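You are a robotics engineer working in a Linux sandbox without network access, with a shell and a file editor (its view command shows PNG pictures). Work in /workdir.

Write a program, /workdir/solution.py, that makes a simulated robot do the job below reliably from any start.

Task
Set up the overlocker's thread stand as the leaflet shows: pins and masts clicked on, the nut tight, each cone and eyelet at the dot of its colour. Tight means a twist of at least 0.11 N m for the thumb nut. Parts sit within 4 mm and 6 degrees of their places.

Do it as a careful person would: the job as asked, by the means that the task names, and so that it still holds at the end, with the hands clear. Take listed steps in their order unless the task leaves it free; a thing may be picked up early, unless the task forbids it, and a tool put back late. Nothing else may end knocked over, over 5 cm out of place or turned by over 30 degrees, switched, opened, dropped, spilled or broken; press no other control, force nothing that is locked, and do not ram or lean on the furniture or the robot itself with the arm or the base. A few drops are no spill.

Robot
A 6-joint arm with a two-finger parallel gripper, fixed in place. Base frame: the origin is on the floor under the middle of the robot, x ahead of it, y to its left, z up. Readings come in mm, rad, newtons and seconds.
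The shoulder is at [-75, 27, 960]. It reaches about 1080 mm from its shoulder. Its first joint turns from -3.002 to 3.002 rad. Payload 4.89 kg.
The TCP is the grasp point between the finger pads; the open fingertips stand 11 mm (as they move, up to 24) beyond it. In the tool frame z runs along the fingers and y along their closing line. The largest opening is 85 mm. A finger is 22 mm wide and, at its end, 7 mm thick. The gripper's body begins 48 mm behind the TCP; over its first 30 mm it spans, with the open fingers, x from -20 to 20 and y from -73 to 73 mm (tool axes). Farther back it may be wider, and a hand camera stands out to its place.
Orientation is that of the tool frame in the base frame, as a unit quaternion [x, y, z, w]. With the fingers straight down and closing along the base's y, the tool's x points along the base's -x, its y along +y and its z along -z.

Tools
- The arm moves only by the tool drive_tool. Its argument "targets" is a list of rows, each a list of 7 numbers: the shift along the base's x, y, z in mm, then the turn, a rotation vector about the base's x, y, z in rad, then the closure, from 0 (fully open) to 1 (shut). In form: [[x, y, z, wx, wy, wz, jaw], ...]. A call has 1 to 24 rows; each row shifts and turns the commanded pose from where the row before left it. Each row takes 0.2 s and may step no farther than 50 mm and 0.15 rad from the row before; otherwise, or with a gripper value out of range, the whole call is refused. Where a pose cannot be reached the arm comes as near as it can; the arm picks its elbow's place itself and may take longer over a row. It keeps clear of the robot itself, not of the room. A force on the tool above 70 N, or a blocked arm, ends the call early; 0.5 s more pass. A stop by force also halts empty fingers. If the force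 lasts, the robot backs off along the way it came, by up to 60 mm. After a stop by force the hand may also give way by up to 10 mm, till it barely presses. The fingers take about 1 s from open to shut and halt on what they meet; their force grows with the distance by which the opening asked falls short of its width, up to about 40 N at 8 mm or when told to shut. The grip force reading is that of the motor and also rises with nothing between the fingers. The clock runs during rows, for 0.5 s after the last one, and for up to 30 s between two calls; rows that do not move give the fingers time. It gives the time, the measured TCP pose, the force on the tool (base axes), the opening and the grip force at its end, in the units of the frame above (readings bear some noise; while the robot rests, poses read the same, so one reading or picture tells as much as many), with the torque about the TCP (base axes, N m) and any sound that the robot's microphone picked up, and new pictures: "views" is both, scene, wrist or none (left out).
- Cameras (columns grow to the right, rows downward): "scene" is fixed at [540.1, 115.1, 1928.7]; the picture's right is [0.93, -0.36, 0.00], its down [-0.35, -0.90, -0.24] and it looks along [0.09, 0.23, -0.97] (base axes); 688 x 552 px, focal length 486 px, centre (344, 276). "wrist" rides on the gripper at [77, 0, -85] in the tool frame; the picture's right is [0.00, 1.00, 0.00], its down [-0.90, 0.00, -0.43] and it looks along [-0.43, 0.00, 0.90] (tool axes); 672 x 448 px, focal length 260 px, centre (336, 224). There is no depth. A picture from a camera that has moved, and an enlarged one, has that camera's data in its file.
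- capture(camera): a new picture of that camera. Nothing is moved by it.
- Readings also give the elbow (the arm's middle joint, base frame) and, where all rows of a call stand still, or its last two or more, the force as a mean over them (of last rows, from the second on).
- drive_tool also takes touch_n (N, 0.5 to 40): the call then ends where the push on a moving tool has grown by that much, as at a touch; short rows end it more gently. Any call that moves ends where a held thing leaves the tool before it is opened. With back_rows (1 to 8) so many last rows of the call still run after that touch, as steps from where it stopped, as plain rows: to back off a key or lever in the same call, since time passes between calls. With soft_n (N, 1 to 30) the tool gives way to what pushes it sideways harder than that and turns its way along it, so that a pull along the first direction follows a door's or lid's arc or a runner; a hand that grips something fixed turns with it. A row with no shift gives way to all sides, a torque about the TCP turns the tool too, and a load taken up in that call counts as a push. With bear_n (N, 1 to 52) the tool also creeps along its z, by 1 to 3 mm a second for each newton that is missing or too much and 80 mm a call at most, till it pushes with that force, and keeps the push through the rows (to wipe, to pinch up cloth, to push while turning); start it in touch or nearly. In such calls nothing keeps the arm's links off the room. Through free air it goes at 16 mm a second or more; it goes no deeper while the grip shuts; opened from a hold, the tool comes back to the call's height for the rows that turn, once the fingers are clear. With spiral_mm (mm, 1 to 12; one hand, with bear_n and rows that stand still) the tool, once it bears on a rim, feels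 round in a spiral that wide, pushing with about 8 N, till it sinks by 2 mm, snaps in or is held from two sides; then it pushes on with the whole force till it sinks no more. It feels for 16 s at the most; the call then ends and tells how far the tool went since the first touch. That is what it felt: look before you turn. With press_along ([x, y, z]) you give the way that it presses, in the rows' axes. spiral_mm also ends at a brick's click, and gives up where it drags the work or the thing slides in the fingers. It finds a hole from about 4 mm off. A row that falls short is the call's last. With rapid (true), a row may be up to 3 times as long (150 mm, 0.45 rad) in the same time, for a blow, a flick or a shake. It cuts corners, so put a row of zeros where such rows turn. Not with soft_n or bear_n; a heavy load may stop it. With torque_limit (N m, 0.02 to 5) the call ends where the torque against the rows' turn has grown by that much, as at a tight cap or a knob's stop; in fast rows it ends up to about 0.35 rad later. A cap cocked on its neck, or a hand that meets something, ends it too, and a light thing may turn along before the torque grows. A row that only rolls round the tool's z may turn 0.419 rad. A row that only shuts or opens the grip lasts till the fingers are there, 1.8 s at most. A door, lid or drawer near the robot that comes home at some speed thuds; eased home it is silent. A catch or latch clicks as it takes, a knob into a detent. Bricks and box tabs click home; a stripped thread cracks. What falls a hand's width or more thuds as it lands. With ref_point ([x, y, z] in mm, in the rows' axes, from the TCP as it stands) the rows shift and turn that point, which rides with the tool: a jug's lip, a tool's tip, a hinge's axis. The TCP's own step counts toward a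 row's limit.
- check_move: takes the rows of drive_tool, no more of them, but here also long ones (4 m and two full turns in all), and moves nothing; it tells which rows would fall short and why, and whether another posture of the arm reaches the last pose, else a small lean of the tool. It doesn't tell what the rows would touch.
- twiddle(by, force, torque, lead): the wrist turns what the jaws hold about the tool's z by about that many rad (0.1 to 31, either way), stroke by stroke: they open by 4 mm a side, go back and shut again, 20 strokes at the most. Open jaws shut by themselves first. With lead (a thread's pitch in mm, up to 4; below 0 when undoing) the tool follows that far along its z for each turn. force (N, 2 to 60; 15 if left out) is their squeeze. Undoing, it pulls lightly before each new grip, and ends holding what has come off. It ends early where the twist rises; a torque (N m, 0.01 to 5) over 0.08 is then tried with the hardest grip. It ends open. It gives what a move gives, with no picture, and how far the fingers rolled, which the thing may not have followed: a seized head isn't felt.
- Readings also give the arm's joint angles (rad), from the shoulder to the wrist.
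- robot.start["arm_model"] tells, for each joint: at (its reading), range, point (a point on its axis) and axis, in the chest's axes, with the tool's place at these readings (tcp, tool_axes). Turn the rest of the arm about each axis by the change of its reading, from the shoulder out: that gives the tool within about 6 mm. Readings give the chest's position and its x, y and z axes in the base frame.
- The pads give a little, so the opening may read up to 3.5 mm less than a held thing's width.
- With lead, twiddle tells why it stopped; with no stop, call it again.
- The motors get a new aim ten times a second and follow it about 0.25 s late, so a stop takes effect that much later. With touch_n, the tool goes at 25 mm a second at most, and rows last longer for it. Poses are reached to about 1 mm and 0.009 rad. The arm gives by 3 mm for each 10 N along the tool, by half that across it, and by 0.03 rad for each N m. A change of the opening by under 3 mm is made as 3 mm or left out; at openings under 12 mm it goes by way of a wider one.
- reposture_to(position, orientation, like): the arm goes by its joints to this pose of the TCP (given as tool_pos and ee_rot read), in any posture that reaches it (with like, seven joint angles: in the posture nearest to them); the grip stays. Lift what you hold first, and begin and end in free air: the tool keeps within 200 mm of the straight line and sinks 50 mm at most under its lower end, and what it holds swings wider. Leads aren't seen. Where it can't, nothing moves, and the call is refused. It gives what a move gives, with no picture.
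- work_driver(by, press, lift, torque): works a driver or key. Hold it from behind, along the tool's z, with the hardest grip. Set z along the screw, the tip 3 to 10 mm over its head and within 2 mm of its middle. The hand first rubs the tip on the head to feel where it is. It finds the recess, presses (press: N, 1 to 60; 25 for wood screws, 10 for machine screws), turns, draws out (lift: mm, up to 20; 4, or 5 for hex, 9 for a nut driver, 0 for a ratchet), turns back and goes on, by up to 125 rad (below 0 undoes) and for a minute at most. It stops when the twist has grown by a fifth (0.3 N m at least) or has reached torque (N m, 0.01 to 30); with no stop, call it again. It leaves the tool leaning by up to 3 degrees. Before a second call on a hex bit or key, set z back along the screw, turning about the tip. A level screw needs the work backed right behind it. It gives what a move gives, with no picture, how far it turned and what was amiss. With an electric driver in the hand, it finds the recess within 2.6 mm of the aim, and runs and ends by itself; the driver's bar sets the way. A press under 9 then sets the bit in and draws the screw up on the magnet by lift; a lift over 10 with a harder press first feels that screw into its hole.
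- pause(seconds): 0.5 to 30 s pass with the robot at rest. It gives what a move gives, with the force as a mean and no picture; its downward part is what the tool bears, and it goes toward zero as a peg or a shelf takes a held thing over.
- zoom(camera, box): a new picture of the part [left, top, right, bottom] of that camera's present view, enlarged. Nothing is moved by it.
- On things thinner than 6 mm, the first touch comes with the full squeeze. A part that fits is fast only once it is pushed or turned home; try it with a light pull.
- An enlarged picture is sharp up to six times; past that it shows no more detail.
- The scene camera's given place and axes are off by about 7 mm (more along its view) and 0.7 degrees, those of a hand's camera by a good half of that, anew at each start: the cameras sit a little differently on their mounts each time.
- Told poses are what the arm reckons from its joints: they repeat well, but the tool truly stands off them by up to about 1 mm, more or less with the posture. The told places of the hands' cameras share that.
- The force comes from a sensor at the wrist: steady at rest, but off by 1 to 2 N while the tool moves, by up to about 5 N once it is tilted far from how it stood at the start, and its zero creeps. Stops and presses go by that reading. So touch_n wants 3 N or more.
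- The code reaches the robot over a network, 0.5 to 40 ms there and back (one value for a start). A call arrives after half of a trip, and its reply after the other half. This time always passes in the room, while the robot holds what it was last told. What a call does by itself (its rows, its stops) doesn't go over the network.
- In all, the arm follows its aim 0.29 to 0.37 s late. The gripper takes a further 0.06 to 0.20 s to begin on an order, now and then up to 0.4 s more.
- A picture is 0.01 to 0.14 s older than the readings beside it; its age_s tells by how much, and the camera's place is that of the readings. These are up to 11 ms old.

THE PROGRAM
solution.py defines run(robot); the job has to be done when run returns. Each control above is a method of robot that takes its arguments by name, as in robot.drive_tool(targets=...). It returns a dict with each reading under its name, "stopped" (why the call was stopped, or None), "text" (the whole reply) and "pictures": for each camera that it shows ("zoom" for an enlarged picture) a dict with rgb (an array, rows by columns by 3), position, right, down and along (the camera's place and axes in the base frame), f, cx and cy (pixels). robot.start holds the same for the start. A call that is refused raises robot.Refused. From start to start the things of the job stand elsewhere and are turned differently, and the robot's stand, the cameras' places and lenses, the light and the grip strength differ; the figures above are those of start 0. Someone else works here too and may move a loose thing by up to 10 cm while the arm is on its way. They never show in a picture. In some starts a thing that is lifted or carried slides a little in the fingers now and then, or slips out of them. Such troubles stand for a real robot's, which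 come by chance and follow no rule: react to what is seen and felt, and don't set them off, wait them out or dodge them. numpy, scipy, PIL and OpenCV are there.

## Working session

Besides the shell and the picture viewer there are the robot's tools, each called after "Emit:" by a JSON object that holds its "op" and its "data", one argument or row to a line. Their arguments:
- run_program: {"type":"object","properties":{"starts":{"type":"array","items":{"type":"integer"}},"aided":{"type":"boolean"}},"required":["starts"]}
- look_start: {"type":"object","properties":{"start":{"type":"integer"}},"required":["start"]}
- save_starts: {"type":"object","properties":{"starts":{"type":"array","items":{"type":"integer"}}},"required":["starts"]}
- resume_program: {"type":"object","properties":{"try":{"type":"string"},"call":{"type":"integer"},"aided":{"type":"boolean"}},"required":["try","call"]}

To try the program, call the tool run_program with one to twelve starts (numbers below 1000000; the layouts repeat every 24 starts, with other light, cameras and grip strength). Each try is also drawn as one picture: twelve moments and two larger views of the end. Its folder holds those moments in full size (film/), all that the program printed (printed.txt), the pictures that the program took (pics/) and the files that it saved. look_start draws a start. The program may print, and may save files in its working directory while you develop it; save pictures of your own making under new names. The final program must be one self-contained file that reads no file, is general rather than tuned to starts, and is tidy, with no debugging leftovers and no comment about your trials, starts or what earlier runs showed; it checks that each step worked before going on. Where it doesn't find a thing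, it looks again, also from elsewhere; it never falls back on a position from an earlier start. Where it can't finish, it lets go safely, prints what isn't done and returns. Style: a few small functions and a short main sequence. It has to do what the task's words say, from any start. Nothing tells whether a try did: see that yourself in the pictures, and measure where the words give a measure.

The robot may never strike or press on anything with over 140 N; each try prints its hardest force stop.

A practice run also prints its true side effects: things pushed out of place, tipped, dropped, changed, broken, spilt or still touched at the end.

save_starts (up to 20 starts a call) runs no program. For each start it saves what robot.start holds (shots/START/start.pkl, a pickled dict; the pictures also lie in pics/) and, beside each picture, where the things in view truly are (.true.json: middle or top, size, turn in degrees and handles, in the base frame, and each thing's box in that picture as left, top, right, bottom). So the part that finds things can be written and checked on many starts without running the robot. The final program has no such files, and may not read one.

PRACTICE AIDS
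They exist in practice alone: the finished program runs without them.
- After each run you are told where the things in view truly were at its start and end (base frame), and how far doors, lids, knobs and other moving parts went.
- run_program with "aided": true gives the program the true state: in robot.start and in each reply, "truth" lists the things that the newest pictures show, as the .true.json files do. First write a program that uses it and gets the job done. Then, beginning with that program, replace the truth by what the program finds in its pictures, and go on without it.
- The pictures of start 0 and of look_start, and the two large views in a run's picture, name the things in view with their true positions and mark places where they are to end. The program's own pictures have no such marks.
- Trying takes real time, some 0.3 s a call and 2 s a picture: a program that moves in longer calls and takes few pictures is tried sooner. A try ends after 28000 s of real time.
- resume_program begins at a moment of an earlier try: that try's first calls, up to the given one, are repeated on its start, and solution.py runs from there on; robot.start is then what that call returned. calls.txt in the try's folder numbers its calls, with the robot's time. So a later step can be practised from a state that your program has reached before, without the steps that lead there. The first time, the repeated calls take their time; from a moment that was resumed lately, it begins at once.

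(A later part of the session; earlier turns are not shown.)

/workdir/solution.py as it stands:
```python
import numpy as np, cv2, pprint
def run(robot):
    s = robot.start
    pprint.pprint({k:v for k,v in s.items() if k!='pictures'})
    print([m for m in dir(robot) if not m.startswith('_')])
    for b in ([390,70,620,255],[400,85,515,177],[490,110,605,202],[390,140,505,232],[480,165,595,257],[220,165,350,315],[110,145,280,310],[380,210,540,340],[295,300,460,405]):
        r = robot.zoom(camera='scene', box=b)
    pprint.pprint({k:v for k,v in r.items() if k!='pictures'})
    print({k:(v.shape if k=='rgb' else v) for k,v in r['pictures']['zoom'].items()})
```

View /workdir/pics/leaf.png

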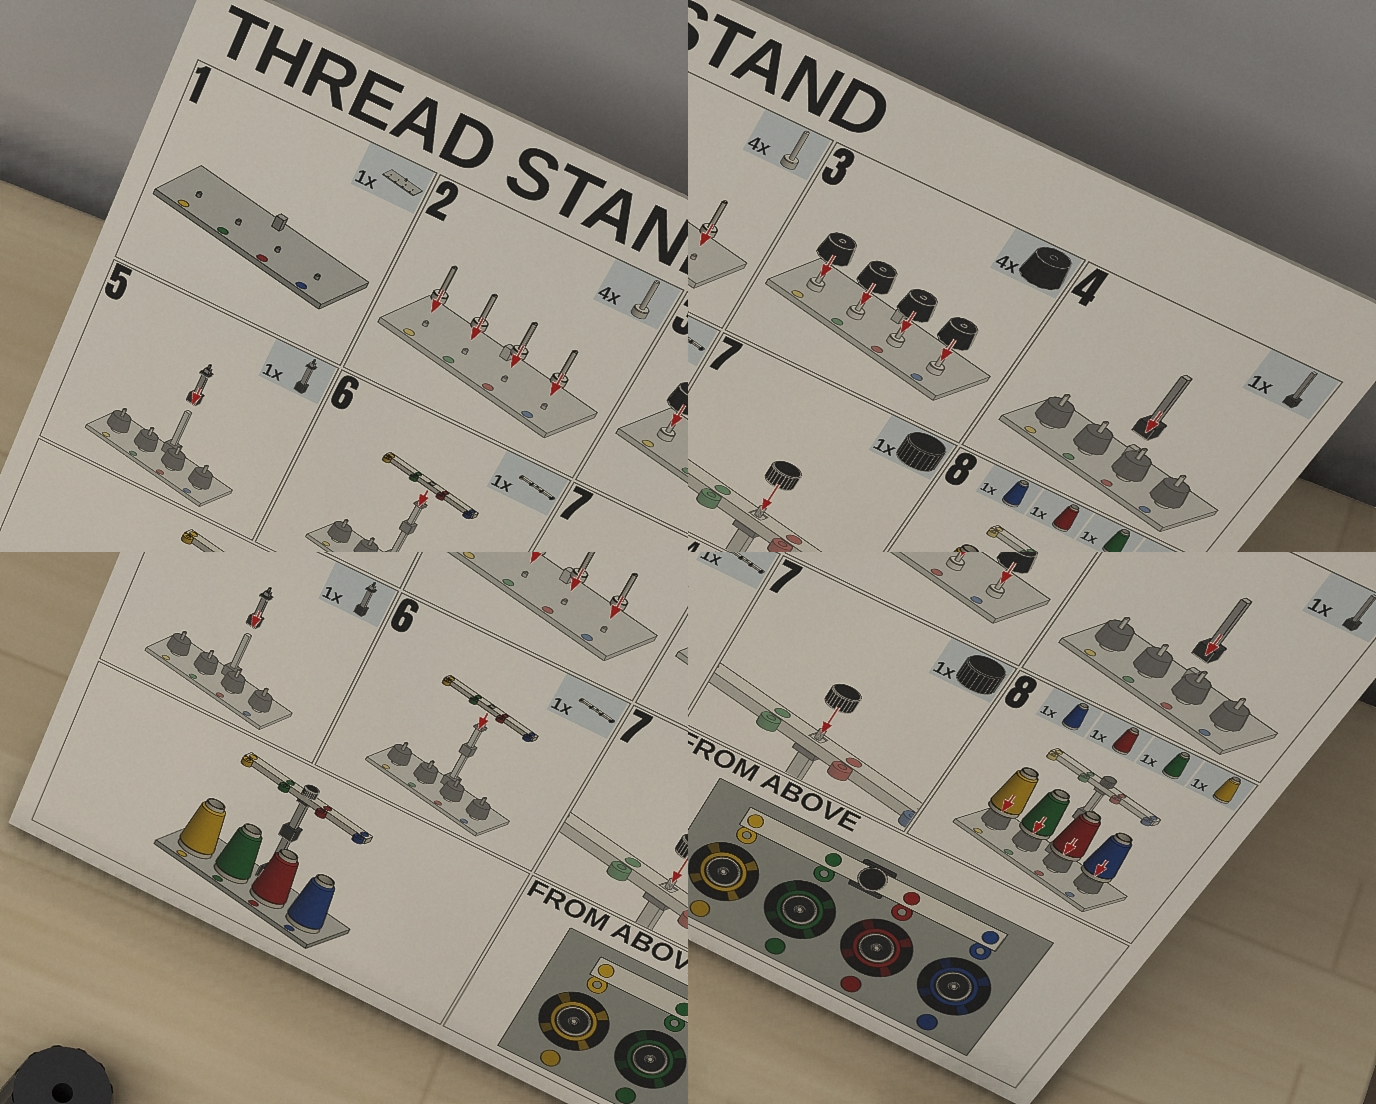

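View /workdir/pics/sc0.png

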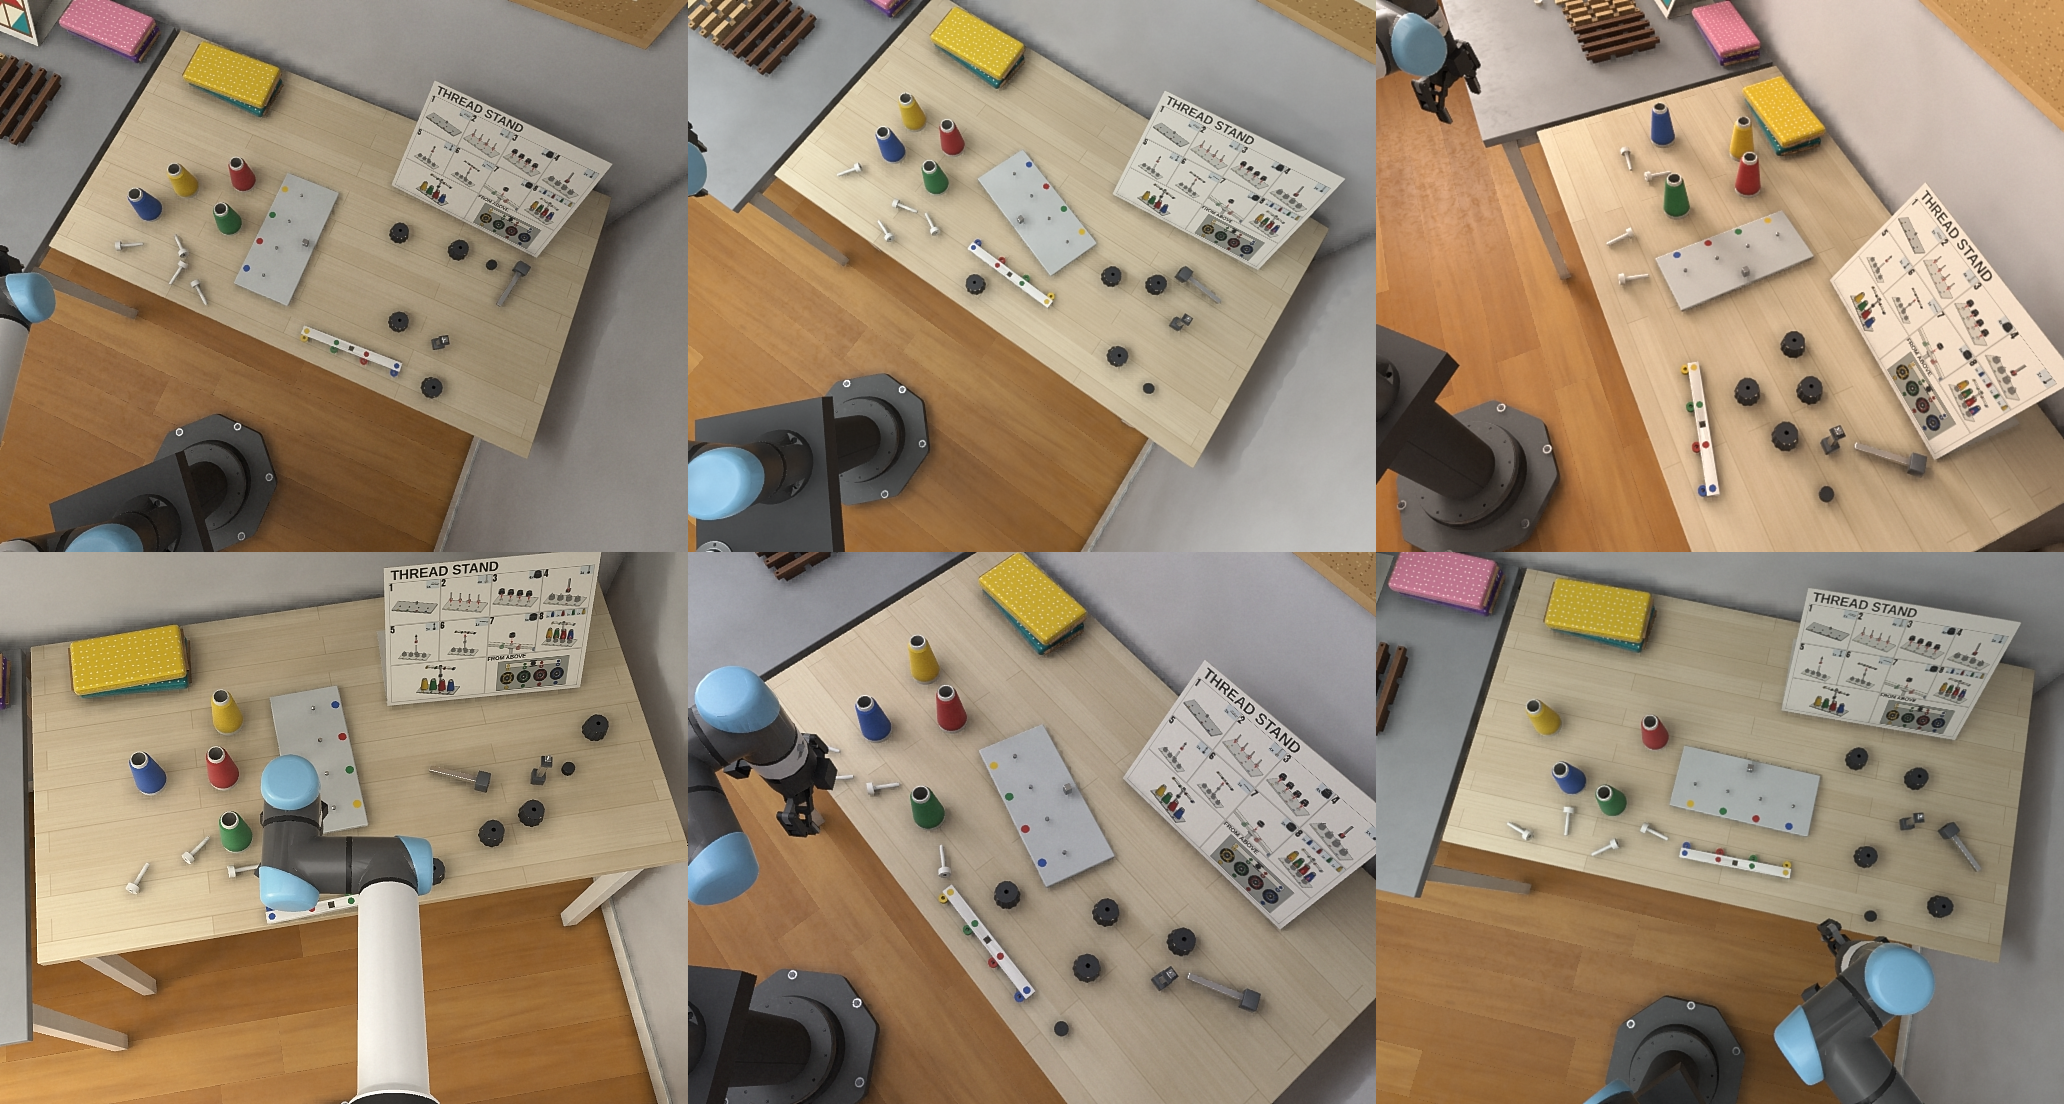

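View /workdir/pics/sc1.png

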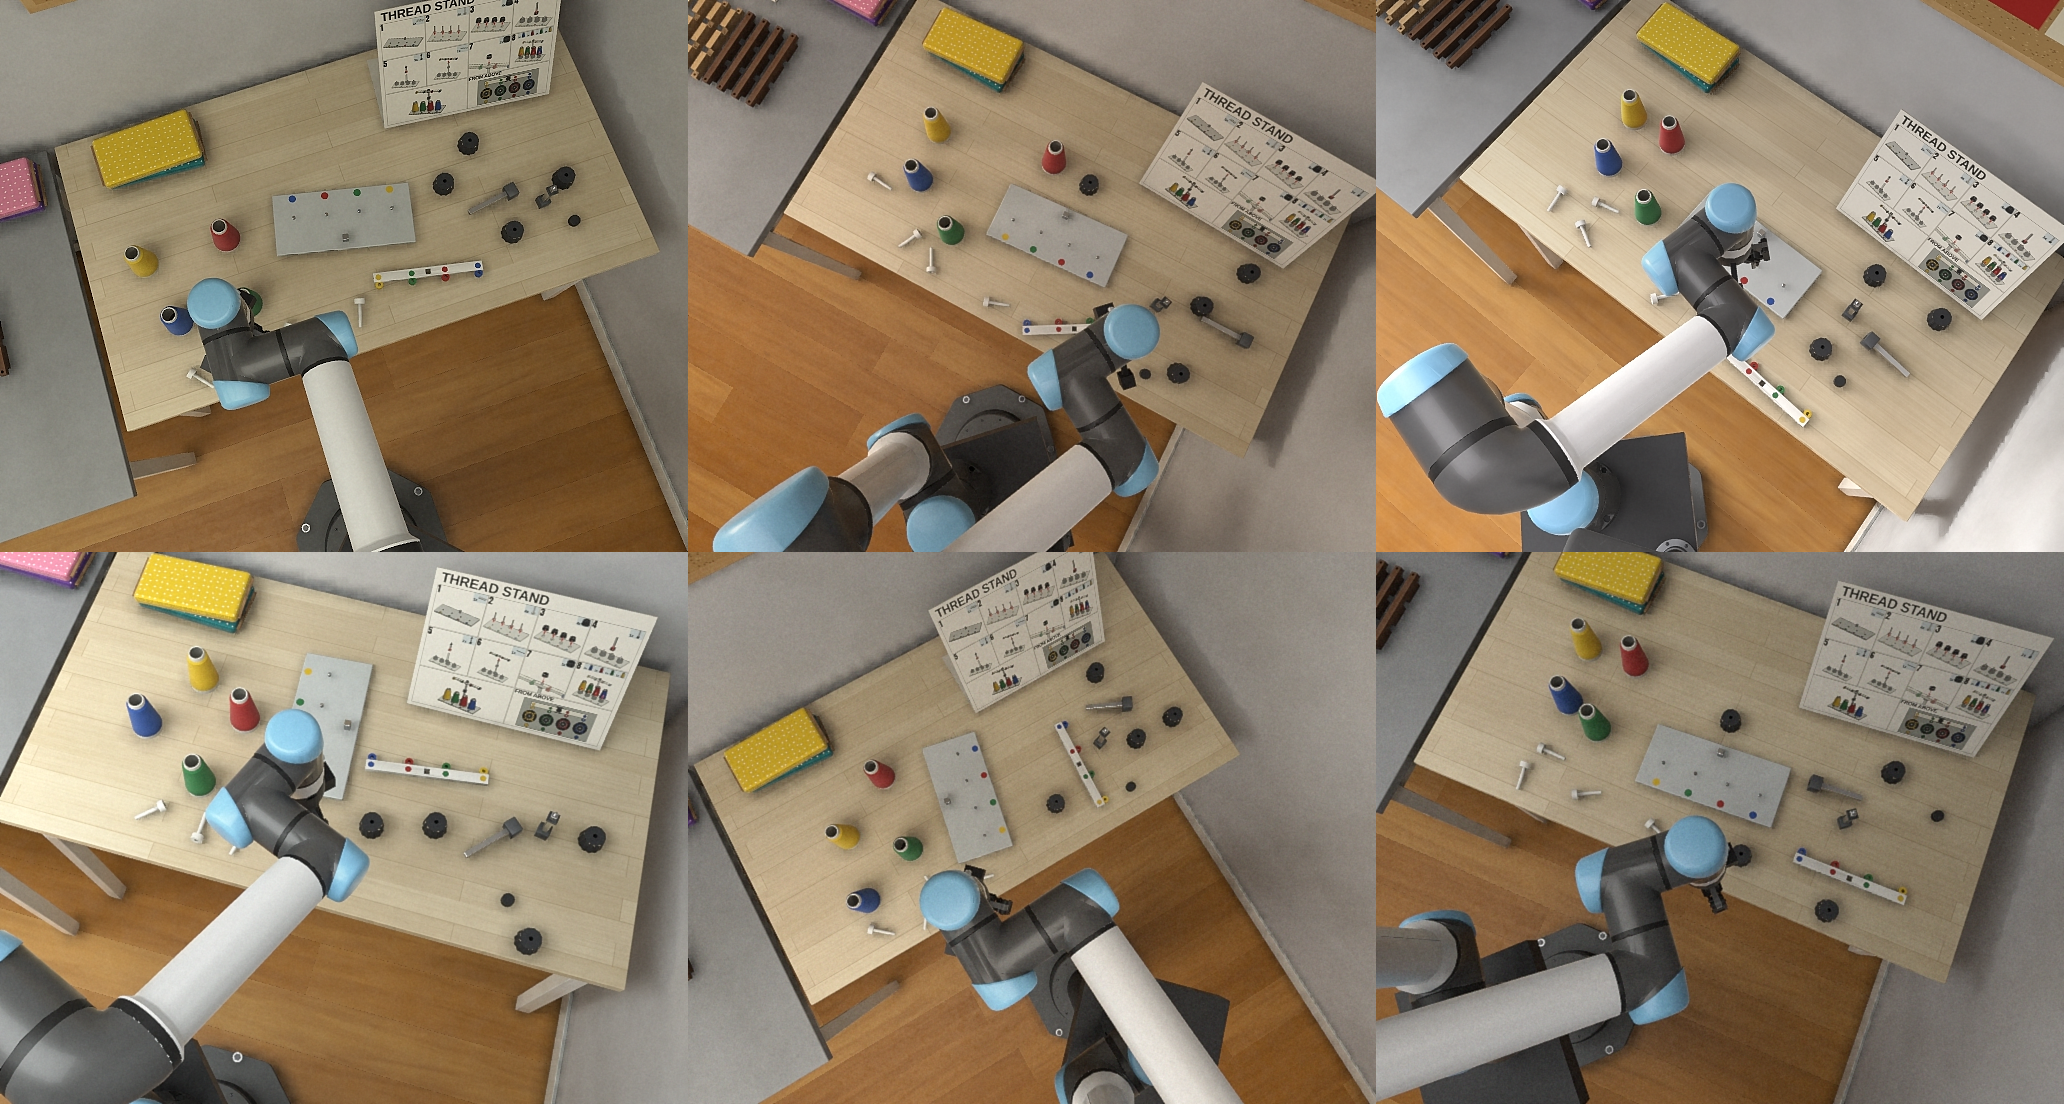

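```bash
cd /workdir; python3 -c "
import json,pickle,numpy as np
np.set_printoptions(precision=2,suppress=True,linewidth=200)
for i in range(12):
    s=pickle.load(open(f'shots/{i}/start.pkl','rb'))
    t=json.load(open(f'shots/{i}/pics/000_scene.true.json'))
    p=s['pictures']
    print(i,s['tool_pos'],s['ee_rot'],s['joint angles'],s['chest position'],s['chest axes'][0], s['arm_model']['point'][0])
    print('   cam',p['scene']['position'],p['scene']['along'],p['scene']['f'],p['wrist']['f'])
    for th in t['things']:
        if th['name'] in ('thread stand base','long mast','thread guide bar','mast extension') or th['name'] not in ('cone holder','thread cone','spool pin'):
            print('     ',th['name'],th['centre'],th['size'],th['yaw'],th['tilt'],th['foot_top_z'],[k for k in th if k not in ('name','centre','size','yaw','tilt','foot_top_z','box')])
"
```

```text
0 [29.4, 540.6, 984.1] [0.0, 1.0, 0.0, 0.0] [1.377, 0.152, 0.0, 1.822, 1.974, 1.571, 1.377] [0.0, 0.1, 960.0] [1.0, 0.0, 0.0] [60.0, 0.0, 0.0]
   cam [ 540.1  115.1 1928.7] [ 0.09  0.23 -0.97] 485.8 259.7
      thread stand base [568.0, 531.0, 756.0] [330.0, 150.0, 33.0] -134.0 0 [740.0, 773.0] []
      thread guide bar [610.0, 200.0, 746.0] [256.0, 36.0, 12.0] -42.0 0 [740.0, 752.0] []
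      long mast [1049.0, 206.0, 752.0] [32.0, 32.0, 125.0] -146.0 96 [730.0, 774.0] []
      mast extension [815.0, 139.0, 796.0] [26.0, 26.0, 112.0] -14.0 0 [740.0, 852.0] []
1 [82.6, 573.3, 1078.0] [0.0, 1.0, 0.0, 0.0] [1.295, 0.166, 0.0, 1.557, 1.723, 1.571, 1.297] [0.0, -0.0, 960.0] [1.0, 0.0, 0.0] [60.0, 0.0, 0.0]
   cam [ 616.9   58.3 1905.4] [ 0.04  0.23 -0.97] 469.9 259.7
      thread stand base [729.0, 507.0, 756.0] [330.0, 150.0, 33.0] 116.0 0 [740.0, 773.0] []
      thread guide bar [637.0, 354.0, 746.0] [256.0, 36.0, 12.0] 133.0 0 [740.0, 752.0] []
      long mast [1098.0, 233.0, 752.0] [32.0, 32.0, 125.0] -48.0 96 [730.0, 774.0] []
      mast extension [1018.0, 151.0, 796.0] [26.0, 26.0, 112.0] -45.0 0 [740.0, 852.0] []
2 [38.2, 514.0, 1061.0] [0.0, 1.0, 0.0, 0.0] [1.349, 0.031, 0.0, 1.749, 1.78, 1.571, 1.349] [-0.2, 0.1, 959.8] [1.0, 0.0, 0.0] [60.0, 0.0, 0.0]
   cam [ 801.9 -101.2 1774.6] [-0.2   0.5  -0.84] 551.0 259.7
      thread stand base [592.0, 577.0, 756.0] [330.0, 150.0, 33.0] -133.0 0 [740.0, 773.0] []
      thread guide bar [663.0, 190.0, 746.0] [256.0, 36.0, 12.0] -59.0 0 [740.0, 752.0] []
      long mast [1010.0, 264.0, 752.0] [32.0, 32.0, 125.0] -178.0 96 [730.0, 774.0] []
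      mast extension [903.0, 244.0, 796.0] [26.0, 26.0, 112.0] -48.0 0 [740.0, 852.0] []
3 [437.4, 427.1, 1003.3] [0.0, 1.0, 0.0, 0.0] [0.611, 0.201, 0.0, 1.712, 1.913, 1.571, 0.609] [0.0, -0.2, 960.0] [1.0, 0.0, 0.0] [60.0, 0.0, 0.0]
   cam [ 156.5  127.5 2195. ] [ 0.28  0.21 -0.94] 758.3 259.7
      thread stand base [677.0, 588.0, 756.0] [330.0, 150.0, 33.0] 47.0 0 [740.0, 773.0] []
      thread guide bar [445.0, 384.0, 746.0] [256.0, 36.0, 12.0] 137.0 0 [740.0, 752.0] []
      long mast [815.0, 326.0, 752.0] [32.0, 32.0, 125.0] 108.0 96 [730.0, 774.0] []
      mast extension [907.0, 192.0, 796.0] [26.0, 26.0, 112.0] -61.0 0 [740.0, 852.0] []
4 [318.3, 370.7, 1021.5] [-0.001, 1.0, 0.0, 0.0] [0.661, -0.099, 0.0, 1.979, 1.88, 1.571, 0.66] [-0.0, 0.0, 960.1] [1.0, 0.0, 0.0] [60.0, 0.0, 0.0]
   cam [ 686.7   21.2 1871.4] [-0.03  0.36 -0.93] 609.6 259.7
      thread stand base [659.0, 526.0, 756.0] [330.0, 150.0, 33.0] -59.0 0 [740.0, 773.0] []
      thread guide bar [574.0, 230.0, 746.0] [256.0, 36.0, 12.0] -46.0 0 [740.0, 752.0] []
      long mast [1010.0, 187.0, 752.0] [32.0, 32.0, 125.0] 162.0 96 [730.0, 774.0] []
      mast extension [901.0, 192.0, 796.0] [26.0, 26.0, 112.0] -51.0 0 [740.0, 852.0] []
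5 [532.7, 173.0, 1051.5] [0.0, 1.0, 0.0, 0.0] [0.082, 0.009, 0.0, 1.796, 1.806, 1.571, 0.082] [0.2, 0.0, 960.1] [1.0, 0.0, 0.0] [60.0, 0.0, 0.0]
   cam [ 390.5  335.6 1942.1] [ 0.1   0.15 -0.98] 526.5 259.7
      thread stand base [608.0, 559.0, 756.0] [330.0, 150.0, 33.0] -46.0 0 [740.0, 773.0] []
      thread guide bar [500.0, 434.0, 746.0] [256.0, 36.0, 12.0] 136.0 0 [740.0, 752.0] []
      long mast [951.0, 177.0, 752.0] [32.0, 32.0, 125.0] -86.0 96 [730.0, 774.0] []
      mast extension [878.0, 290.0, 796.0] [26.0, 26.0, 112.0] -29.0 0 [740.0, 852.0] []
6 [358.0, 485.7, 1018.2] [0.0, 1.0, 0.0, -0.001] [0.782, 0.19, 0.0, 1.684, 1.873, 1.569, 0.782] [0.1, 0.2, 960.1] [1.0, 0.0, 0.0] [60.0, 0.0, 0.0]
   cam [ 286.1  224.4 2274. ] [ 0.2   0.1  -0.98] 669.1 259.7
      thread stand base [714.0, 451.0, 756.0] [330.0, 150.0, 33.0] 122.0 0 [740.0, 773.0] []
      thread guide bar [680.0, 213.0, 746.0] [256.0, 36.0, 12.0] -57.0 0 [740.0, 752.0] []
      long mast [910.0, 152.0, 752.0] [32.0, 32.0, 125.0] 143.0 96 [730.0, 774.0] []
      mast extension [963.0, 44.0, 796.0] [26.0, 26.0, 112.0] -43.0 0 [740.0, 852.0] []
7 [302.4, -394.9, 984.4] [0.0, 1.0, 0.0, 0.0] [-1.312, -0.035, 0.0, 2.021, 1.986, 1.571, -1.312] [-0.1, 0.0, 960.0] [1.0, -0.0002, 0.0] [60.0, 0.0, 0.0]
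   cam [ 324.  -262.2 1929.6] [ 0.14 -0.04 -0.99] 472.8 259.7
      thread stand base [575.0, -398.0, 756.0] [330.0, 150.0, 33.0] -132.0 0 [740.0, 773.0] []
      thread guide bar [342.0, -368.0, 746.0] [256.0, 36.0, 12.0] 75.0 0 [740.0, 752.0] []
      long mast [222.0, -719.0, 752.0] [32.0, 32.0, 125.0] 44.0 96 [730.0, 774.0] []
      mast extension [330.0, -580.0, 796.0] [26.0, 26.0, 112.0] -148.0 0 [740.0, 852.0] []
8 [440.3, -345.4, 1028.3] [0.0, 1.0, 0.0, 0.0] [-1.002, 0.049, 0.0, 1.817, 1.866, 1.571, -1.0] [-0.3, 0.2, 960.2] [1.0, 0.0, 0.0] [60.0, 0.0, 0.0]
   cam [  51.  -271.9 2237.3] [ 0.29 -0.04 -0.96] 674.0 259.7
      thread stand base [558.0, -409.0, 756.0] [330.0, 150.0, 33.0] -137.0 0 [740.0, 773.0] []
      thread guide bar [253.0, -402.0, 746.0] [256.0, 36.0, 12.0] 40.0 0 [740.0, 752.0] []
      long mast [272.0, -682.0, 752.0] [32.0, 32.0, 125.0] -141.0 96 [730.0, 774.0] []
      mast extension [379.0, -619.0, 796.0] [26.0, 26.0, 112.0] -136.0 0 [740.0, 852.0] []
9 [509.3, 334.6, 994.5] [0.0, 1.0, 0.0, 0.0] [0.398, 0.185, 0.0, 1.756, 1.941, 1.571, 0.398] [-0.1, 0.1, 960.0] [1.0, 0.0, 0.0] [60.0, 0.0, 0.0]
   cam [ 339.8 -106.7 2159.3] [ 0.16  0.29 -0.94] 748.2 259.7
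      thread stand base [681.0, 585.0, 756.0] [330.0, 150.0, 33.0] -131.0 0 [740.0, 773.0] []
      thread guide bar [817.0, 387.0, 746.0] [256.0, 36.0, 12.0] 143.0 0 [740.0, 752.0] []
      long mast [846.0, 189.0, 752.0] [32.0, 32.0, 125.0] -180.0 96 [730.0, 774.0] []
      mast extension [948.0, 153.0, 796.0] [26.0, 26.0, 112.0] -57.0 0 [740.0, 852.0] []
10 [252.0, 413.4, 1053.3] [-0.001, 1.0, 0.0, 0.001] [0.838, -0.11, 0.0, 1.906, 1.796, 1.573, 0.836] [0.1, 0.0, 959.9] [1.0, 0.0, 0.0] [60.0, 0.0, 0.0]
   cam [ 283.1  319.3 1923.2] [ 0.14  0.04 -0.99] 447.6 259.7
      thread stand base [492.0, 541.0, 756.0] [330.0, 150.0, 33.0] 34.0 0 [740.0, 773.0] []
      thread guide bar [659.0, 268.0, 746.0] [256.0, 36.0, 12.0] 41.0 0 [740.0, 752.0] []
      long mast [835.0, 234.0, 752.0] [32.0, 32.0, 125.0] 108.0 96 [730.0, 774.0] []
      mast extension [728.0, 233.0, 796.0] [26.0, 26.0, 112.0] -30.0 0 [740.0, 852.0] []
11 [552.7, 92.2, 983.6] [-0.001, 1.0, 0.0, -0.001] [-0.086, 0.058, 0.0, 1.929, 1.986, 1.571, -0.087] [0.1, -0.0, 960.1] [1.0, 0.0, 0.0] [60.0, 0.0, 0.0]
   cam [ 543.1  -25.7 1904.1] [ 0.08  0.19 -0.98] 523.8 259.7
      thread stand base [659.0, 328.0, 756.0] [330.0, 150.0, 33.0] -42.0 0 [740.0, 773.0] []
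      thread guide bar [850.0, -3.0, 746.0] [256.0, 36.0, 12.0] 136.0 0 [740.0, 752.0] []
      long mast [902.0, 186.0, 752.0] [32.0, 32.0, 125.0] -39.0 96 [730.0, 774.0] []
      mast extension [889.0, 111.0, 796.0] [26.0, 26.0, 112.0] -9.0 0 [740.0, 852.0] []
```

View /workdir/runs/002_start0/film.png

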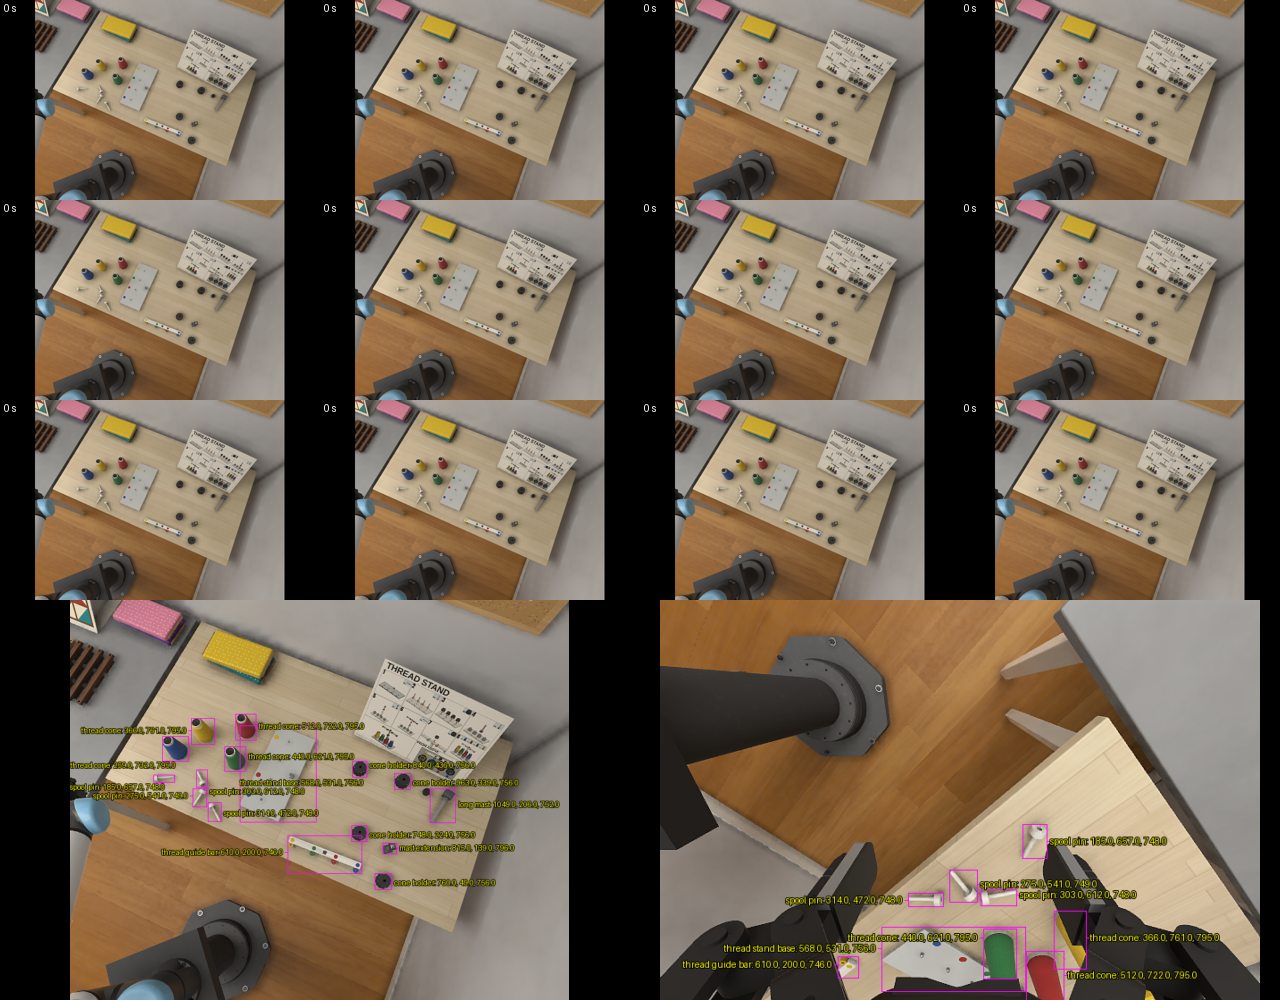

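```bash
cd /workdir; python3 -c "
import json,pickle,numpy as np
for i in range(12):
    t=json.load(open(f'shots/{i}/pics/000_scene.true.json'))
    o={}
    for th in t['things']:
        c=th['centre']; D=np.hypot(c[0]-60,c[1]); az=np.degrees(np.arctan2(c[1],c[0]-60))
        rel=(th['yaw']-az+180)%360-180
        o.setdefault(th['name'].split()[-1],[]).append(f'{D:.0f}'+(f'/{rel:.0f}' if th['name'].split()[-1] in ('mast','pin','bar','base','extension') else ''))
    print(i,' | '.join(k+' '+','.join(v) for k,v in o.items()))
"
```

```text
0 base 735/180 | holder 724,965,702,894 | cone 820,728,852,759 | bar 585/-62 | mast 1010/-158 | extension 768/-24 | pin 669/-154,658/91,582/148,536/154
1 base 839/79 | holder 590,802,877,967 | cone 913,757,876,807 | bar 677/101 | mast 1064/-61 | extension 970/-54 | pin 732/52,591/115,666/-152,653/116
2 base 785/180 | holder 725,796,831,848 | cone 997,749,927,896 | bar 632/-76 | mast 986/166 | extension 878/-64 | pin 779/-127,788/35,591/103,561/-16
3 base 852/3 | holder 788,608,1026,717 | cone 985,726,865,921 | bar 544/92 | mast 822/85 | extension 868/-74 | pin 750/-134,738/-129,657/-161,637/-48
4 base 797/-100 | holder 734,917,634,797 | cone 873,602,798,699 | bar 563/-70 | mast 968/151 | extension 863/-64 | pin 620/-149,563/-119,592/-105,563/63
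5 base 783/-92 | holder 973,748,943,775 | cone 983,751,898,825 | bar 618/91 | mast 908/-97 | extension 868/-49 | pin 765/93,737/93,650/161,668/178
6 base 794/87 | holder 882,805,995,980 | cone 890,668,834,728 | bar 656/-76 | mast 863/133 | extension 904/-46 | pin 594/131,547/101,559/137,565/174
7 base 651/-94 | holder 803,871,582,725 | cone 891,615,831,765 | bar 464/128 | mast 737/121 | extension 640/-83 | pin 782/-139,614/109,552/56,441/-151
8 base 644/-98 | holder 594,865,479,802 | cone 904,653,847,771 | bar 446/104 | mast 714/-68 | extension 696/-73 | pin 689/77,661/-174,591/137,464/-55
9 base 853/-174 | holder 754,735,967,680 | cone 924,677,831,822 | bar 850/116 | mast 808/166 | extension 901/-67 | pin 621/166,580/50,557/159,585/28
10 base 692/-17 | holder 791,717,564,908 | cone 848,693,880,718 | bar 656/17 | mast 810/91 | extension 707/-49 | pin 653/124,564/171,591/-21,501/178
11 base 683/-71 | holder 598,712,997,811 | cone 862,663,844,717 | bar 790/136 | mast 862/-51 | extension 836/-17 | pin 587/-169,529/99,507/-67,502/-94
```

```bash
mkdir -p /workdir/dev; cd /workdir; cat > dev/kin0.py <<'EOF'
import numpy as np, cv2, pickle, json, time
from scipy.spatial.transform import Rotation as Rot
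np.set_printoptions(precision=2, suppress=True, linewidth=200)
UP = np.array([0., 0., 1.])
AXIS1 = np.array([60., 0., 960.])
UPPER, FORE, SIDE, WRIST, TOOL = 425., 392., 134., 100., 242.1
Q_LO = np.array([-2.967, -1.658, 0.035, -1.152, -2.967, -3.054])
Q_HI = np.array([2.967, 1.955, 2.862, 4.765, 2.967, 3.054])
def unit(v):
    v = np.asarray(v, float)
    return v / np.linalg.norm(v, axis=-1, keepdims=True)
def rot(v):
    return Rot.from_rotvec(v).as_matrix()
def forward(q):
    q = np.asarray(q, float)
    s = lambda a: np.sin(a)[..., None]
    c = lambda a: np.cos(a)[..., None]
    ex, ey = np.eye(3)[:2]
    r, l = c(q[..., 0]) * ex + s(q[..., 0]) * ey, c(q[..., 0]) * ey - s(q[..., 0]) * ex
    elbow = AXIS1 + UPPER * (s(q[..., 1]) * r + c(q[..., 1]) * UP)
    a = q[..., 1] + q[..., 2]
    w1 = elbow + FORE * (s(a) * r + c(a) * UP)
    b = q[..., 3] - a
    u, n = c(b) * r + s(b) * UP, s(b) * r - c(b) * UP
    z = s(q[..., 4]) * n + c(q[..., 4]) * l
    v = np.cross(z, u)
    x = -c(q[..., 5]) * u - s(q[..., 5]) * v
    centre = w1 + SIDE * l + WRIST * u
    return centre + TOOL * z, np.stack([x, np.cross(z, x), z], -1)
def inverse(p, R):
    z, x = R[..., 2], R[..., 0]
    w = p - TOOL * z - AXIS1
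    rho = np.hypot(w[..., 0], w[..., 1])
    q1 = np.arctan2(w[..., 1], w[..., 0]) - np.arcsin(np.minimum(SIDE / rho, 1))
    r = np.stack([np.cos(q1), np.sin(q1), 0 * q1], -1)
    l = np.cross(UP, r)
    dot = lambda a, b: (a * b).sum(-1)
    u = unit(np.cross(z, l))
    a, h = dot(w - WRIST * u, r), (w - WRIST * u)[..., 2]
    cos3 = (a * a + h * h - UPPER ** 2 - FORE ** 2) / (2 * UPPER * FORE)
    q3 = np.arccos(np.clip(cos3, -1, 1))
    q2 = np.arctan2(a, h) - np.arctan2(FORE * np.sin(q3), UPPER + FORE * np.cos(q3))
    q4 = q2 + q3 + np.arctan2(u[..., 2], dot(u, r))
    return np.stack([q1, q2, q3, q4, np.arccos(dot(z, l)), np.arctan2(-dot(x, np.cross(z, u)), -dot(x, u))], -1)
def pose(r):
    return np.array(r['tool_pos']), Rot.from_quat(r['ee_rot']).as_matrix()
def joints(r):
    return np.delete(r['joint angles'], 2)
def tool_rot(yaw, tilt=0.):
    "camera toward azimuth yaw, fingers leaning toward it by tilt"
    h = np.array([np.cos(yaw), np.sin(yaw), 0])
    z = np.sin(tilt) * h - np.cos(tilt) * UP
    x = np.cos(tilt) * h + np.sin(tilt) * UP
    return np.stack([x, np.cross(z, x), z], -1)
class Arm:
    def __init__(s, robot):
        s.robot = robot; s.r = robot.start; s.jaw = 0.
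    def drive(s, path, jaw=None, **kw):
        p, R = pose(s.r); rows = []
        if jaw is not None: s.jaw = jaw
        for p2, R2 in path:
            w = Rot.from_matrix(R2 @ R.T).as_rotvec()
            n = int(max(np.linalg.norm(p2 - p) / 49, np.linalg.norm(w) / .148)) + 1
            rows += [[*((p2 - p) / n), *(w / n), s.jaw]] * n
            p, R = p2, R2
        for i in range(0, len(rows), 24):
            s.r = s.robot.drive_tool(targets=[list(map(float, x)) for x in rows[i:i + 24]], **kw)
            if s.r['stopped']: print('STOP', s.r['stopped']); break
        return s.r
    def goto(s, p, R, jaw=None):
        q0, q1 = joints(s.r), inverse(np.array(p, float), R)
        P, Rs = forward(np.linspace(q0, q1, 200))
        L = np.maximum(np.linalg.norm(np.diff(P, axis=0), axis=1).sum() / 42, sum(Rot.from_matrix(a @ b.T).magnitude() for a, b in zip(Rs[1:], Rs[:-1])) / .13)
        P, Rs = forward(np.linspace(q0, q1, int(L) + 2)[1:-1])
        return s.drive(list(zip(P, Rs)) + [(np.array(p, float), R)], jaw)
    def line(s, p, R=None, jaw=None, **kw):
        return s.drive([(np.array(p, float), pose(s.r)[1] if R is None else R)], jaw, **kw)
EOF
cat > /tmp/t.py <<'EOF'
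exec(open('dev/kin0.py').read())
for i in range(4):
    s=pickle.load(open(f'shots/{i}/start.pkl','rb'))
    p,R=pose(s); q=joints(s)
    P,RR=forward(q); print(p,P,Rot.from_matrix(R@RR.T).as_rotvec(),q,inverse(p,R))
    m=s['arm_model']
    q=np.random.uniform(Q_LO,Q_HI); q[4]=abs(q[4])
    q7=np.insert(q,2,0); p=np.array(m['tcp']); R=np.array(m['tool_axes']).T
    for k in range(6,-1,-1):
        T=rot(np.array(m['axis'][k])*(q7[k]-m['at'][k])); p=T@(p-m['point'][k])+m['point'][k]; R=T@R
    P,RR=forward(q); print('  ',p+[0,0,960],P,Rot.from_matrix(R@RR.T).as_rotvec(),q,inverse(P,RR))
EOF
python3 /tmp/t.py
```

```text
[ 29.4 540.6 984.1] [ 29.65 540.89 984.19] [ 0.  0. -0.] [1.38 0.15 1.82 1.97 1.57 1.38] [1.38 0.15 1.82 1.97 1.57 1.38]
   [ 212.71 -487.13 1463.43] [ 212.72 -487.18 1463.62] [ 0.  0. -0.] [ 2.66 -1.26  1.72  4.11  0.35 -2.27] [-1.28 -0.06  1.86  3.73  2.14  1.7 ]
[  82.6  573.3 1078. ] [  82.98  573.1  1077.62] [0. 0. 0.] [1.29 0.17 1.56 1.72 1.57 1.3 ] [1.3  0.17 1.56 1.72 1.57 1.3 ]
   [ -21.07  -66.06 1772.05] [ -21.07  -66.12 1772.02] [ 0. -0. -0.] [ 1.97 -0.39  0.07  1.03  1.71 -2.96] [-2.11  0.24  0.   -1.03  2.35 -0.07]
[  38.2  514.  1061. ] [  38.58  513.93 1061.28] [ 0.  0. -0.] [1.35 0.03 1.75 1.78 1.57 1.35] [1.35 0.03 1.75 1.78 1.57 1.35]
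   [234.39 184.19 979.79] [234.34 184.27 979.84] [ 0.  0. -0.] [-0.02 -1.13  2.61  1.77  1.34  0.68] [-0.02 -1.13  2.61  1.77  1.34  0.68]
[ 437.4  427.1 1003.3] [ 437.02  427.61 1002.8 ] [ 0.  0. -0.] [0.61 0.2  1.71 1.91 1.57 0.61] [0.61 0.2  1.71 1.91 1.57 0.61]
   [ 569.71  352.48 1731.44] [ 569.78  352.38 1731.52] [ 0. -0.  0.] [ 0.44  0.15  0.88  2.82  1.71 -2.55] [ 0.44  0.15  0.88  2.82  1.71 -2.55]
```

```bash
cd /workdir; cat > dev/e1.py <<'EOF'
CAM_P = np.array([77., 0, -85]); 
def view(arm, target, yaw, dist, tilt, half=60, name=''):
    R = tool_rot(yaw, tilt)
    d = R @ unit([-.43, 0, .903])
    d = R @ unit([-.15, 0, 1])
    p = np.array(target, float) - d * dist - R @ CAM_P
    p0, R0 = pose(arm.r)
    arm.line([p0[0], p0[1], max(p0[2], 930)])
    arm.goto([p[0], p[1], max(p[2], 930)], R)
    arm.line(p, R)
    r = arm.robot.capture(camera='wrist'); c = r['pictures']['wrist']
    v = np.array(target) - c['position']; u = c['cx'] + c['f'] * v @ c['right'] / (v @ c['along']); w = c['cy'] + c['f'] * v @ c['down'] / (v @ c['along'])
    h = half * c['f'] / dist
    z = arm.robot.zoom(camera='wrist', box=[int(u - 1.5 * h), int(w - h), int(u + 1.5 * h), int(w + h)])
    print(name, 'cmd', p, 'got', pose(arm.r)[0], Rot.from_matrix(R.T @ pose(arm.r)[1]).as_rotvec() * 1000, arm.r['clock'], sorted(set(t['name'] for t in r['truth'])))
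    for t in r['truth']:
        if 'nut' in t['name']: print(t)
    return r
def run(robot):
    arm = Arm(robot)
    T = lambda n: [t for t in robot.start['truth'] if n in t['name']]
    b = np.array(T('base')[0]['centre'])
    view(arm, b, 3.9, 300, 0, 130, 'base')
    view(arm, b + [35, -35, 0], 2.4, 190, 0, 40, 'post')
    view(arm, b + [35, -35, 0], 0.0, 220, 0.7, 40, 'post')
    view(arm, T('pin')[3]['centre'], 3.0, 170, 0, 40, 'pin')
    view(arm, T('pin')[3]['centre'], -2.5, 190, 0.6, 40, 'pin')
    view(arm, T('bar')[0]['centre'], -2.3, 200, 0, 90, 'bar')
    view(arm, T('bar')[0]['centre'], 0.8, 200, 0.8, 40, 'bar')
    view(arm, T('extension')[0]['centre'], 0.6, 280, 0.9, 70, 'ext')
    view(arm, T('extension')[0]['centre'] + np.array([0,0,45]), 0.6, 200, 0.9, 25, 'ext')
    view(arm, T('extension')[0]['centre'] + np.array([0,0,45]), 2.6, 170, 0, 25, 'ext')
    view(arm, T('holder')[0]['centre'], 0.7, 200, 0.9, 40, 'holder')
    view(arm, T('mast')[0]['centre'], 0.6, 230, 0.7, 70, 'mast')
    view(arm, [1025, 275, 750], 0.6, 200, 0.7, 30, 'nut')
    view(arm, T('thread cone')[3]['centre'], 1.6, 260, 0.9, 70, 'cone')
    print(arm.r['text'])
EOF
cat dev/kin0.py dev/e1.py > solution.py
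```

```text
(no output)
```

Emit:
{"op": "run_program", "data": {
  "starts": [0],
  "aided": true
}}

```text
start 0: the program ran to its end; ended at 84 s after 73 calls; force stops 0; side effects: none; picture: runs/003_start0/film.png
truly, at the start (base frame, mm): thread stand base middle [568.0, 531.0, 756.0], turned -134.0 degrees; cone holder middle [748.0, 224.0, 756.0], turned 35.0 degrees; thread cone middle [366.0, 761.0, 795.0], turned 20.0 degrees; cone holder middle [963.0, 339.0, 756.0], turned 159.0 degrees; thread cone middle [440.0, 621.0, 795.0], turned 67.0 degrees; cone holder middle [760.0, 49.0, 756.0], turned 125.0 degrees; thread cone middle [512.0, 722.0, 795.0], turned -62.0 degrees; cone holder middle [840.0, 436.0, 756.0], turned -170.0 degrees; thread cone middle [259.0, 732.0, 795.0], turned 147.0 degrees; thread guide bar middle [610.0, 200.0, 746.0], turned -42.0 degrees; long mast middle [1049.0, 206.0, 752.0], turned -146.0 degrees; mast extension middle [815.0, 139.0, 796.0], turned -14.0 degrees; spool pin middle [185.0, 657.0, 748.0], turned -75.0 degrees; spool pin middle [303.0, 612.0, 748.0], turned 159.0 degrees; spool pin middle [275.0, 541.0, 749.0], turned -144.0 degrees; spool pin middle [314.0, 472.0, 748.0], turned -144.0 degrees
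truly, at the end (base frame, mm): thread stand base middle [568.0, 531.0, 756.0], turned -134.0 degrees; cone holder middle [748.0, 224.0, 756.0], turned 35.0 degrees; thread cone middle [366.0, 761.0, 795.0], turned 20.0 degrees; cone holder middle [963.0, 339.0, 756.0], turned 159.0 degrees; thread cone middle [440.0, 621.0, 795.0], turned 67.0 degrees; cone holder middle [760.0, 49.0, 756.0], turned 125.0 degrees; thread cone middle [512.0, 722.0, 795.0], turned -62.0 degrees; cone holder middle [840.0, 436.0, 756.0], turned -170.0 degrees; thread cone middle [259.0, 732.0, 795.0], turned 147.0 degrees; thread guide bar middle [610.0, 200.0, 746.0], turned -42.0 degrees; long mast middle [1049.0, 206.0, 752.0], turned -146.0 degrees; mast extension middle [815.0, 139.0, 796.0], turned -14.0 degrees; spool pin middle [185.0, 657.0, 748.0], turned -75.0 degrees; spool pin middle [303.0, 612.0, 748.0], turned 159.0 degrees; spool pin middle [275.0, 541.0, 749.0], turned -144.0 degrees; spool pin middle [314.0, 472.0, 748.0], turned -144.0 degrees
lder', 'long mast', 'mast extension', 'spool pin', 'thread cone', 'thread guide bar', 'thread stand base']
pin cmd [392.82 530.88 805.36] got [393.  531.4 805.5] [ 0.89 -3.1  -0.97] 35.5 ['cone holder', 'long mast', 'mast extension', 'spool pin', 'thread cone', 'thread guide bar', 'thread stand base']
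bar cmd [641.54 235.3  858.79] got [641.6 235.9 858.7] [ 0.19  4.47 -1.56] 40.7 ['cone holder', 'long mast', 'mast extension', 'spool pin', 'thread cone', 'thread guide bar', 'thread stand base']
bar cmd [530.66 118.3  790.63] got [529.9 118.4 790.5] [-0.05  1.87  5.88] 49.5 ['cone holder', 'long mast', 'mast extension', 'spool pin', 'thread cone', 'thread guide bar', 'thread stand base']
ext cmd [672.74  41.67 887.51] got [673.1  41.7 887.2] [-1.73  2.44 -0.78] 53.2 ['cone holder', 'long mast', 'mast extension', 'spool pin', 'thread cone', 'thread guide bar', 'thread stand base']
ext cmd [717.8   72.5  874.03] got [718.2  72.8 874.7] [-1.2   0.72 -0.52] 56.3 ['cone holder', 'long mast', 'mast extension', 'spool pin', 'thread cone', 'thread guide bar', 'thread stand base']
ext cmd [859.37 112.31 924.12] got [859.3 112.1 923.4] [ 0.   0.  -1.2] 62.5 ['cone holder', 'long mast', 'mast extension', 'spool pin', 'thread cone', 'thread guide bar', 'thread stand base']
holder cmd [657.92 148.13 789.03] got [659.  147.9 789. ] [ 1.96 -0.67  0.56] 69.1 ['cone holder', 'long mast', 'mast extension', 'spool pin', 'thread cone', 'thread guide bar', 'thread stand base']
mast cmd [946.19 135.66 833.33] got [946.6 135.5 834. ] [-3.97  1.24 -4.55] 73.6 ['cone holder', 'long mast', 'mast extension', 'spool pin', 'thread cone', 'thread guide bar', 'thread stand base']
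nut cmd [935.15 213.53 805.77] got [935.9 213.5 806.7] [ 1.64  7.91 -1.1 ] 77.1 ['cone holder', 'long mast', 'mast extension', 'spool pin', 'thread cone', 'thread guide bar', 'thread stand base']
cone cmd [263.63 573.35 871.89] got [264.  573.2 872.7] [-1.6  -1.81  0.17] 84.2 ['cone holder', 'long mast', 'mast extension', 'spool pin', 'thread cone', 'thread guide bar', 'thread stand base']
clock: 84.2
tool_pos: [264.0, 573.2, 872.7]
ee_rot: [0.628, 0.646, 0.303, -0.311]
ft_force: [-1.5, 0.2, -0.2]
ft_torque: [-0.02, -0.16, -0.19]
gripper_width: 85.1
gripper_force: 0.0
joint angles: [0.761, 0.518, 0.0, 2.286, 3.503, 0.951, 2.536]
elbow: [208.0, 149.9, 1328.9]
joints allow a turn about the tool's z of: [0.524, -5.585]
chest position: [0.0, 0.1, 960.0]
chest axes: [[1.0, 0.0, 0.0], [0.0, 1.0, 0.0], [0.0, 0.0, 1.0]]
```

```bash
cd /workdir; cat > dev/mont.py <<'EOF'
import sys, cv2, numpy as np
out, cols, scale = sys.argv[1], int(sys.argv[2]), float(sys.argv[3])
ims=[cv2.imread(f) for f in sys.argv[4:]]
h=max(i.shape[0] for i in ims); w=max(i.shape[1] for i in ims)
t=[]
for f,i in zip(sys.argv[4:],ims):
    c=np.zeros((h,w,3),np.uint8); c[:i.shape[0],:i.shape[1]]=i
    c=cv2.resize(c,None,fx=scale,fy=scale,interpolation=cv2.INTER_AREA)
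    cv2.putText(c,f.split('/')[-1][:-4],(3,13),0,0.45,(255,0,255),1); t.append(c)
while len(t)%cols: t.append(t[0]*0)
cv2.imwrite(out,np.vstack([np.hstack(t[i:i+cols]) for i in range(0,len(t),cols)]))
EOF
ls runs/003_start0/pics | grep png | tr '\n' ' '; Z=$(ls runs/003_start0/pics/*zoom.png); python3 dev/mont.py pics/a.png 2 1 $(echo "$Z" | head -6); python3 dev/mont.py pics/b.png 2 1 $(echo "$Z" | tail -8); grep -i nut runs/003_start0/printed.txt | head -3
```

```text
000_scene.png 000_wrist.png 005_wrist.png 006_zoom.png 011_wrist.png 012_zoom.png 018_wrist.png 019_zoom.png 025_wrist.png 026_zoom.png 031_wrist.png 032_zoom.png 037_wrist.png 038_zoom.png 044_wrist.png 045_zoom.png 050_wrist.png 051_zoom.png 055_wrist.png 056_zoom.png 061_wrist.png 062_zoom.png 068_wrist.png 069_zoom.png 074_wrist.png 075_zoom.png 079_wrist.png 080_zoom.png 085_wrist.png 086_zoom.png nut cmd [935.15 213.53 805.77] got [935.9 213.5 806.7] [ 1.64  7.91 -1.1 ] 77.1 ['cone holder', 'long mast', 'mast extension', 'spool pin', 'thread cone', 'thread guide bar', 'thread stand base']
```

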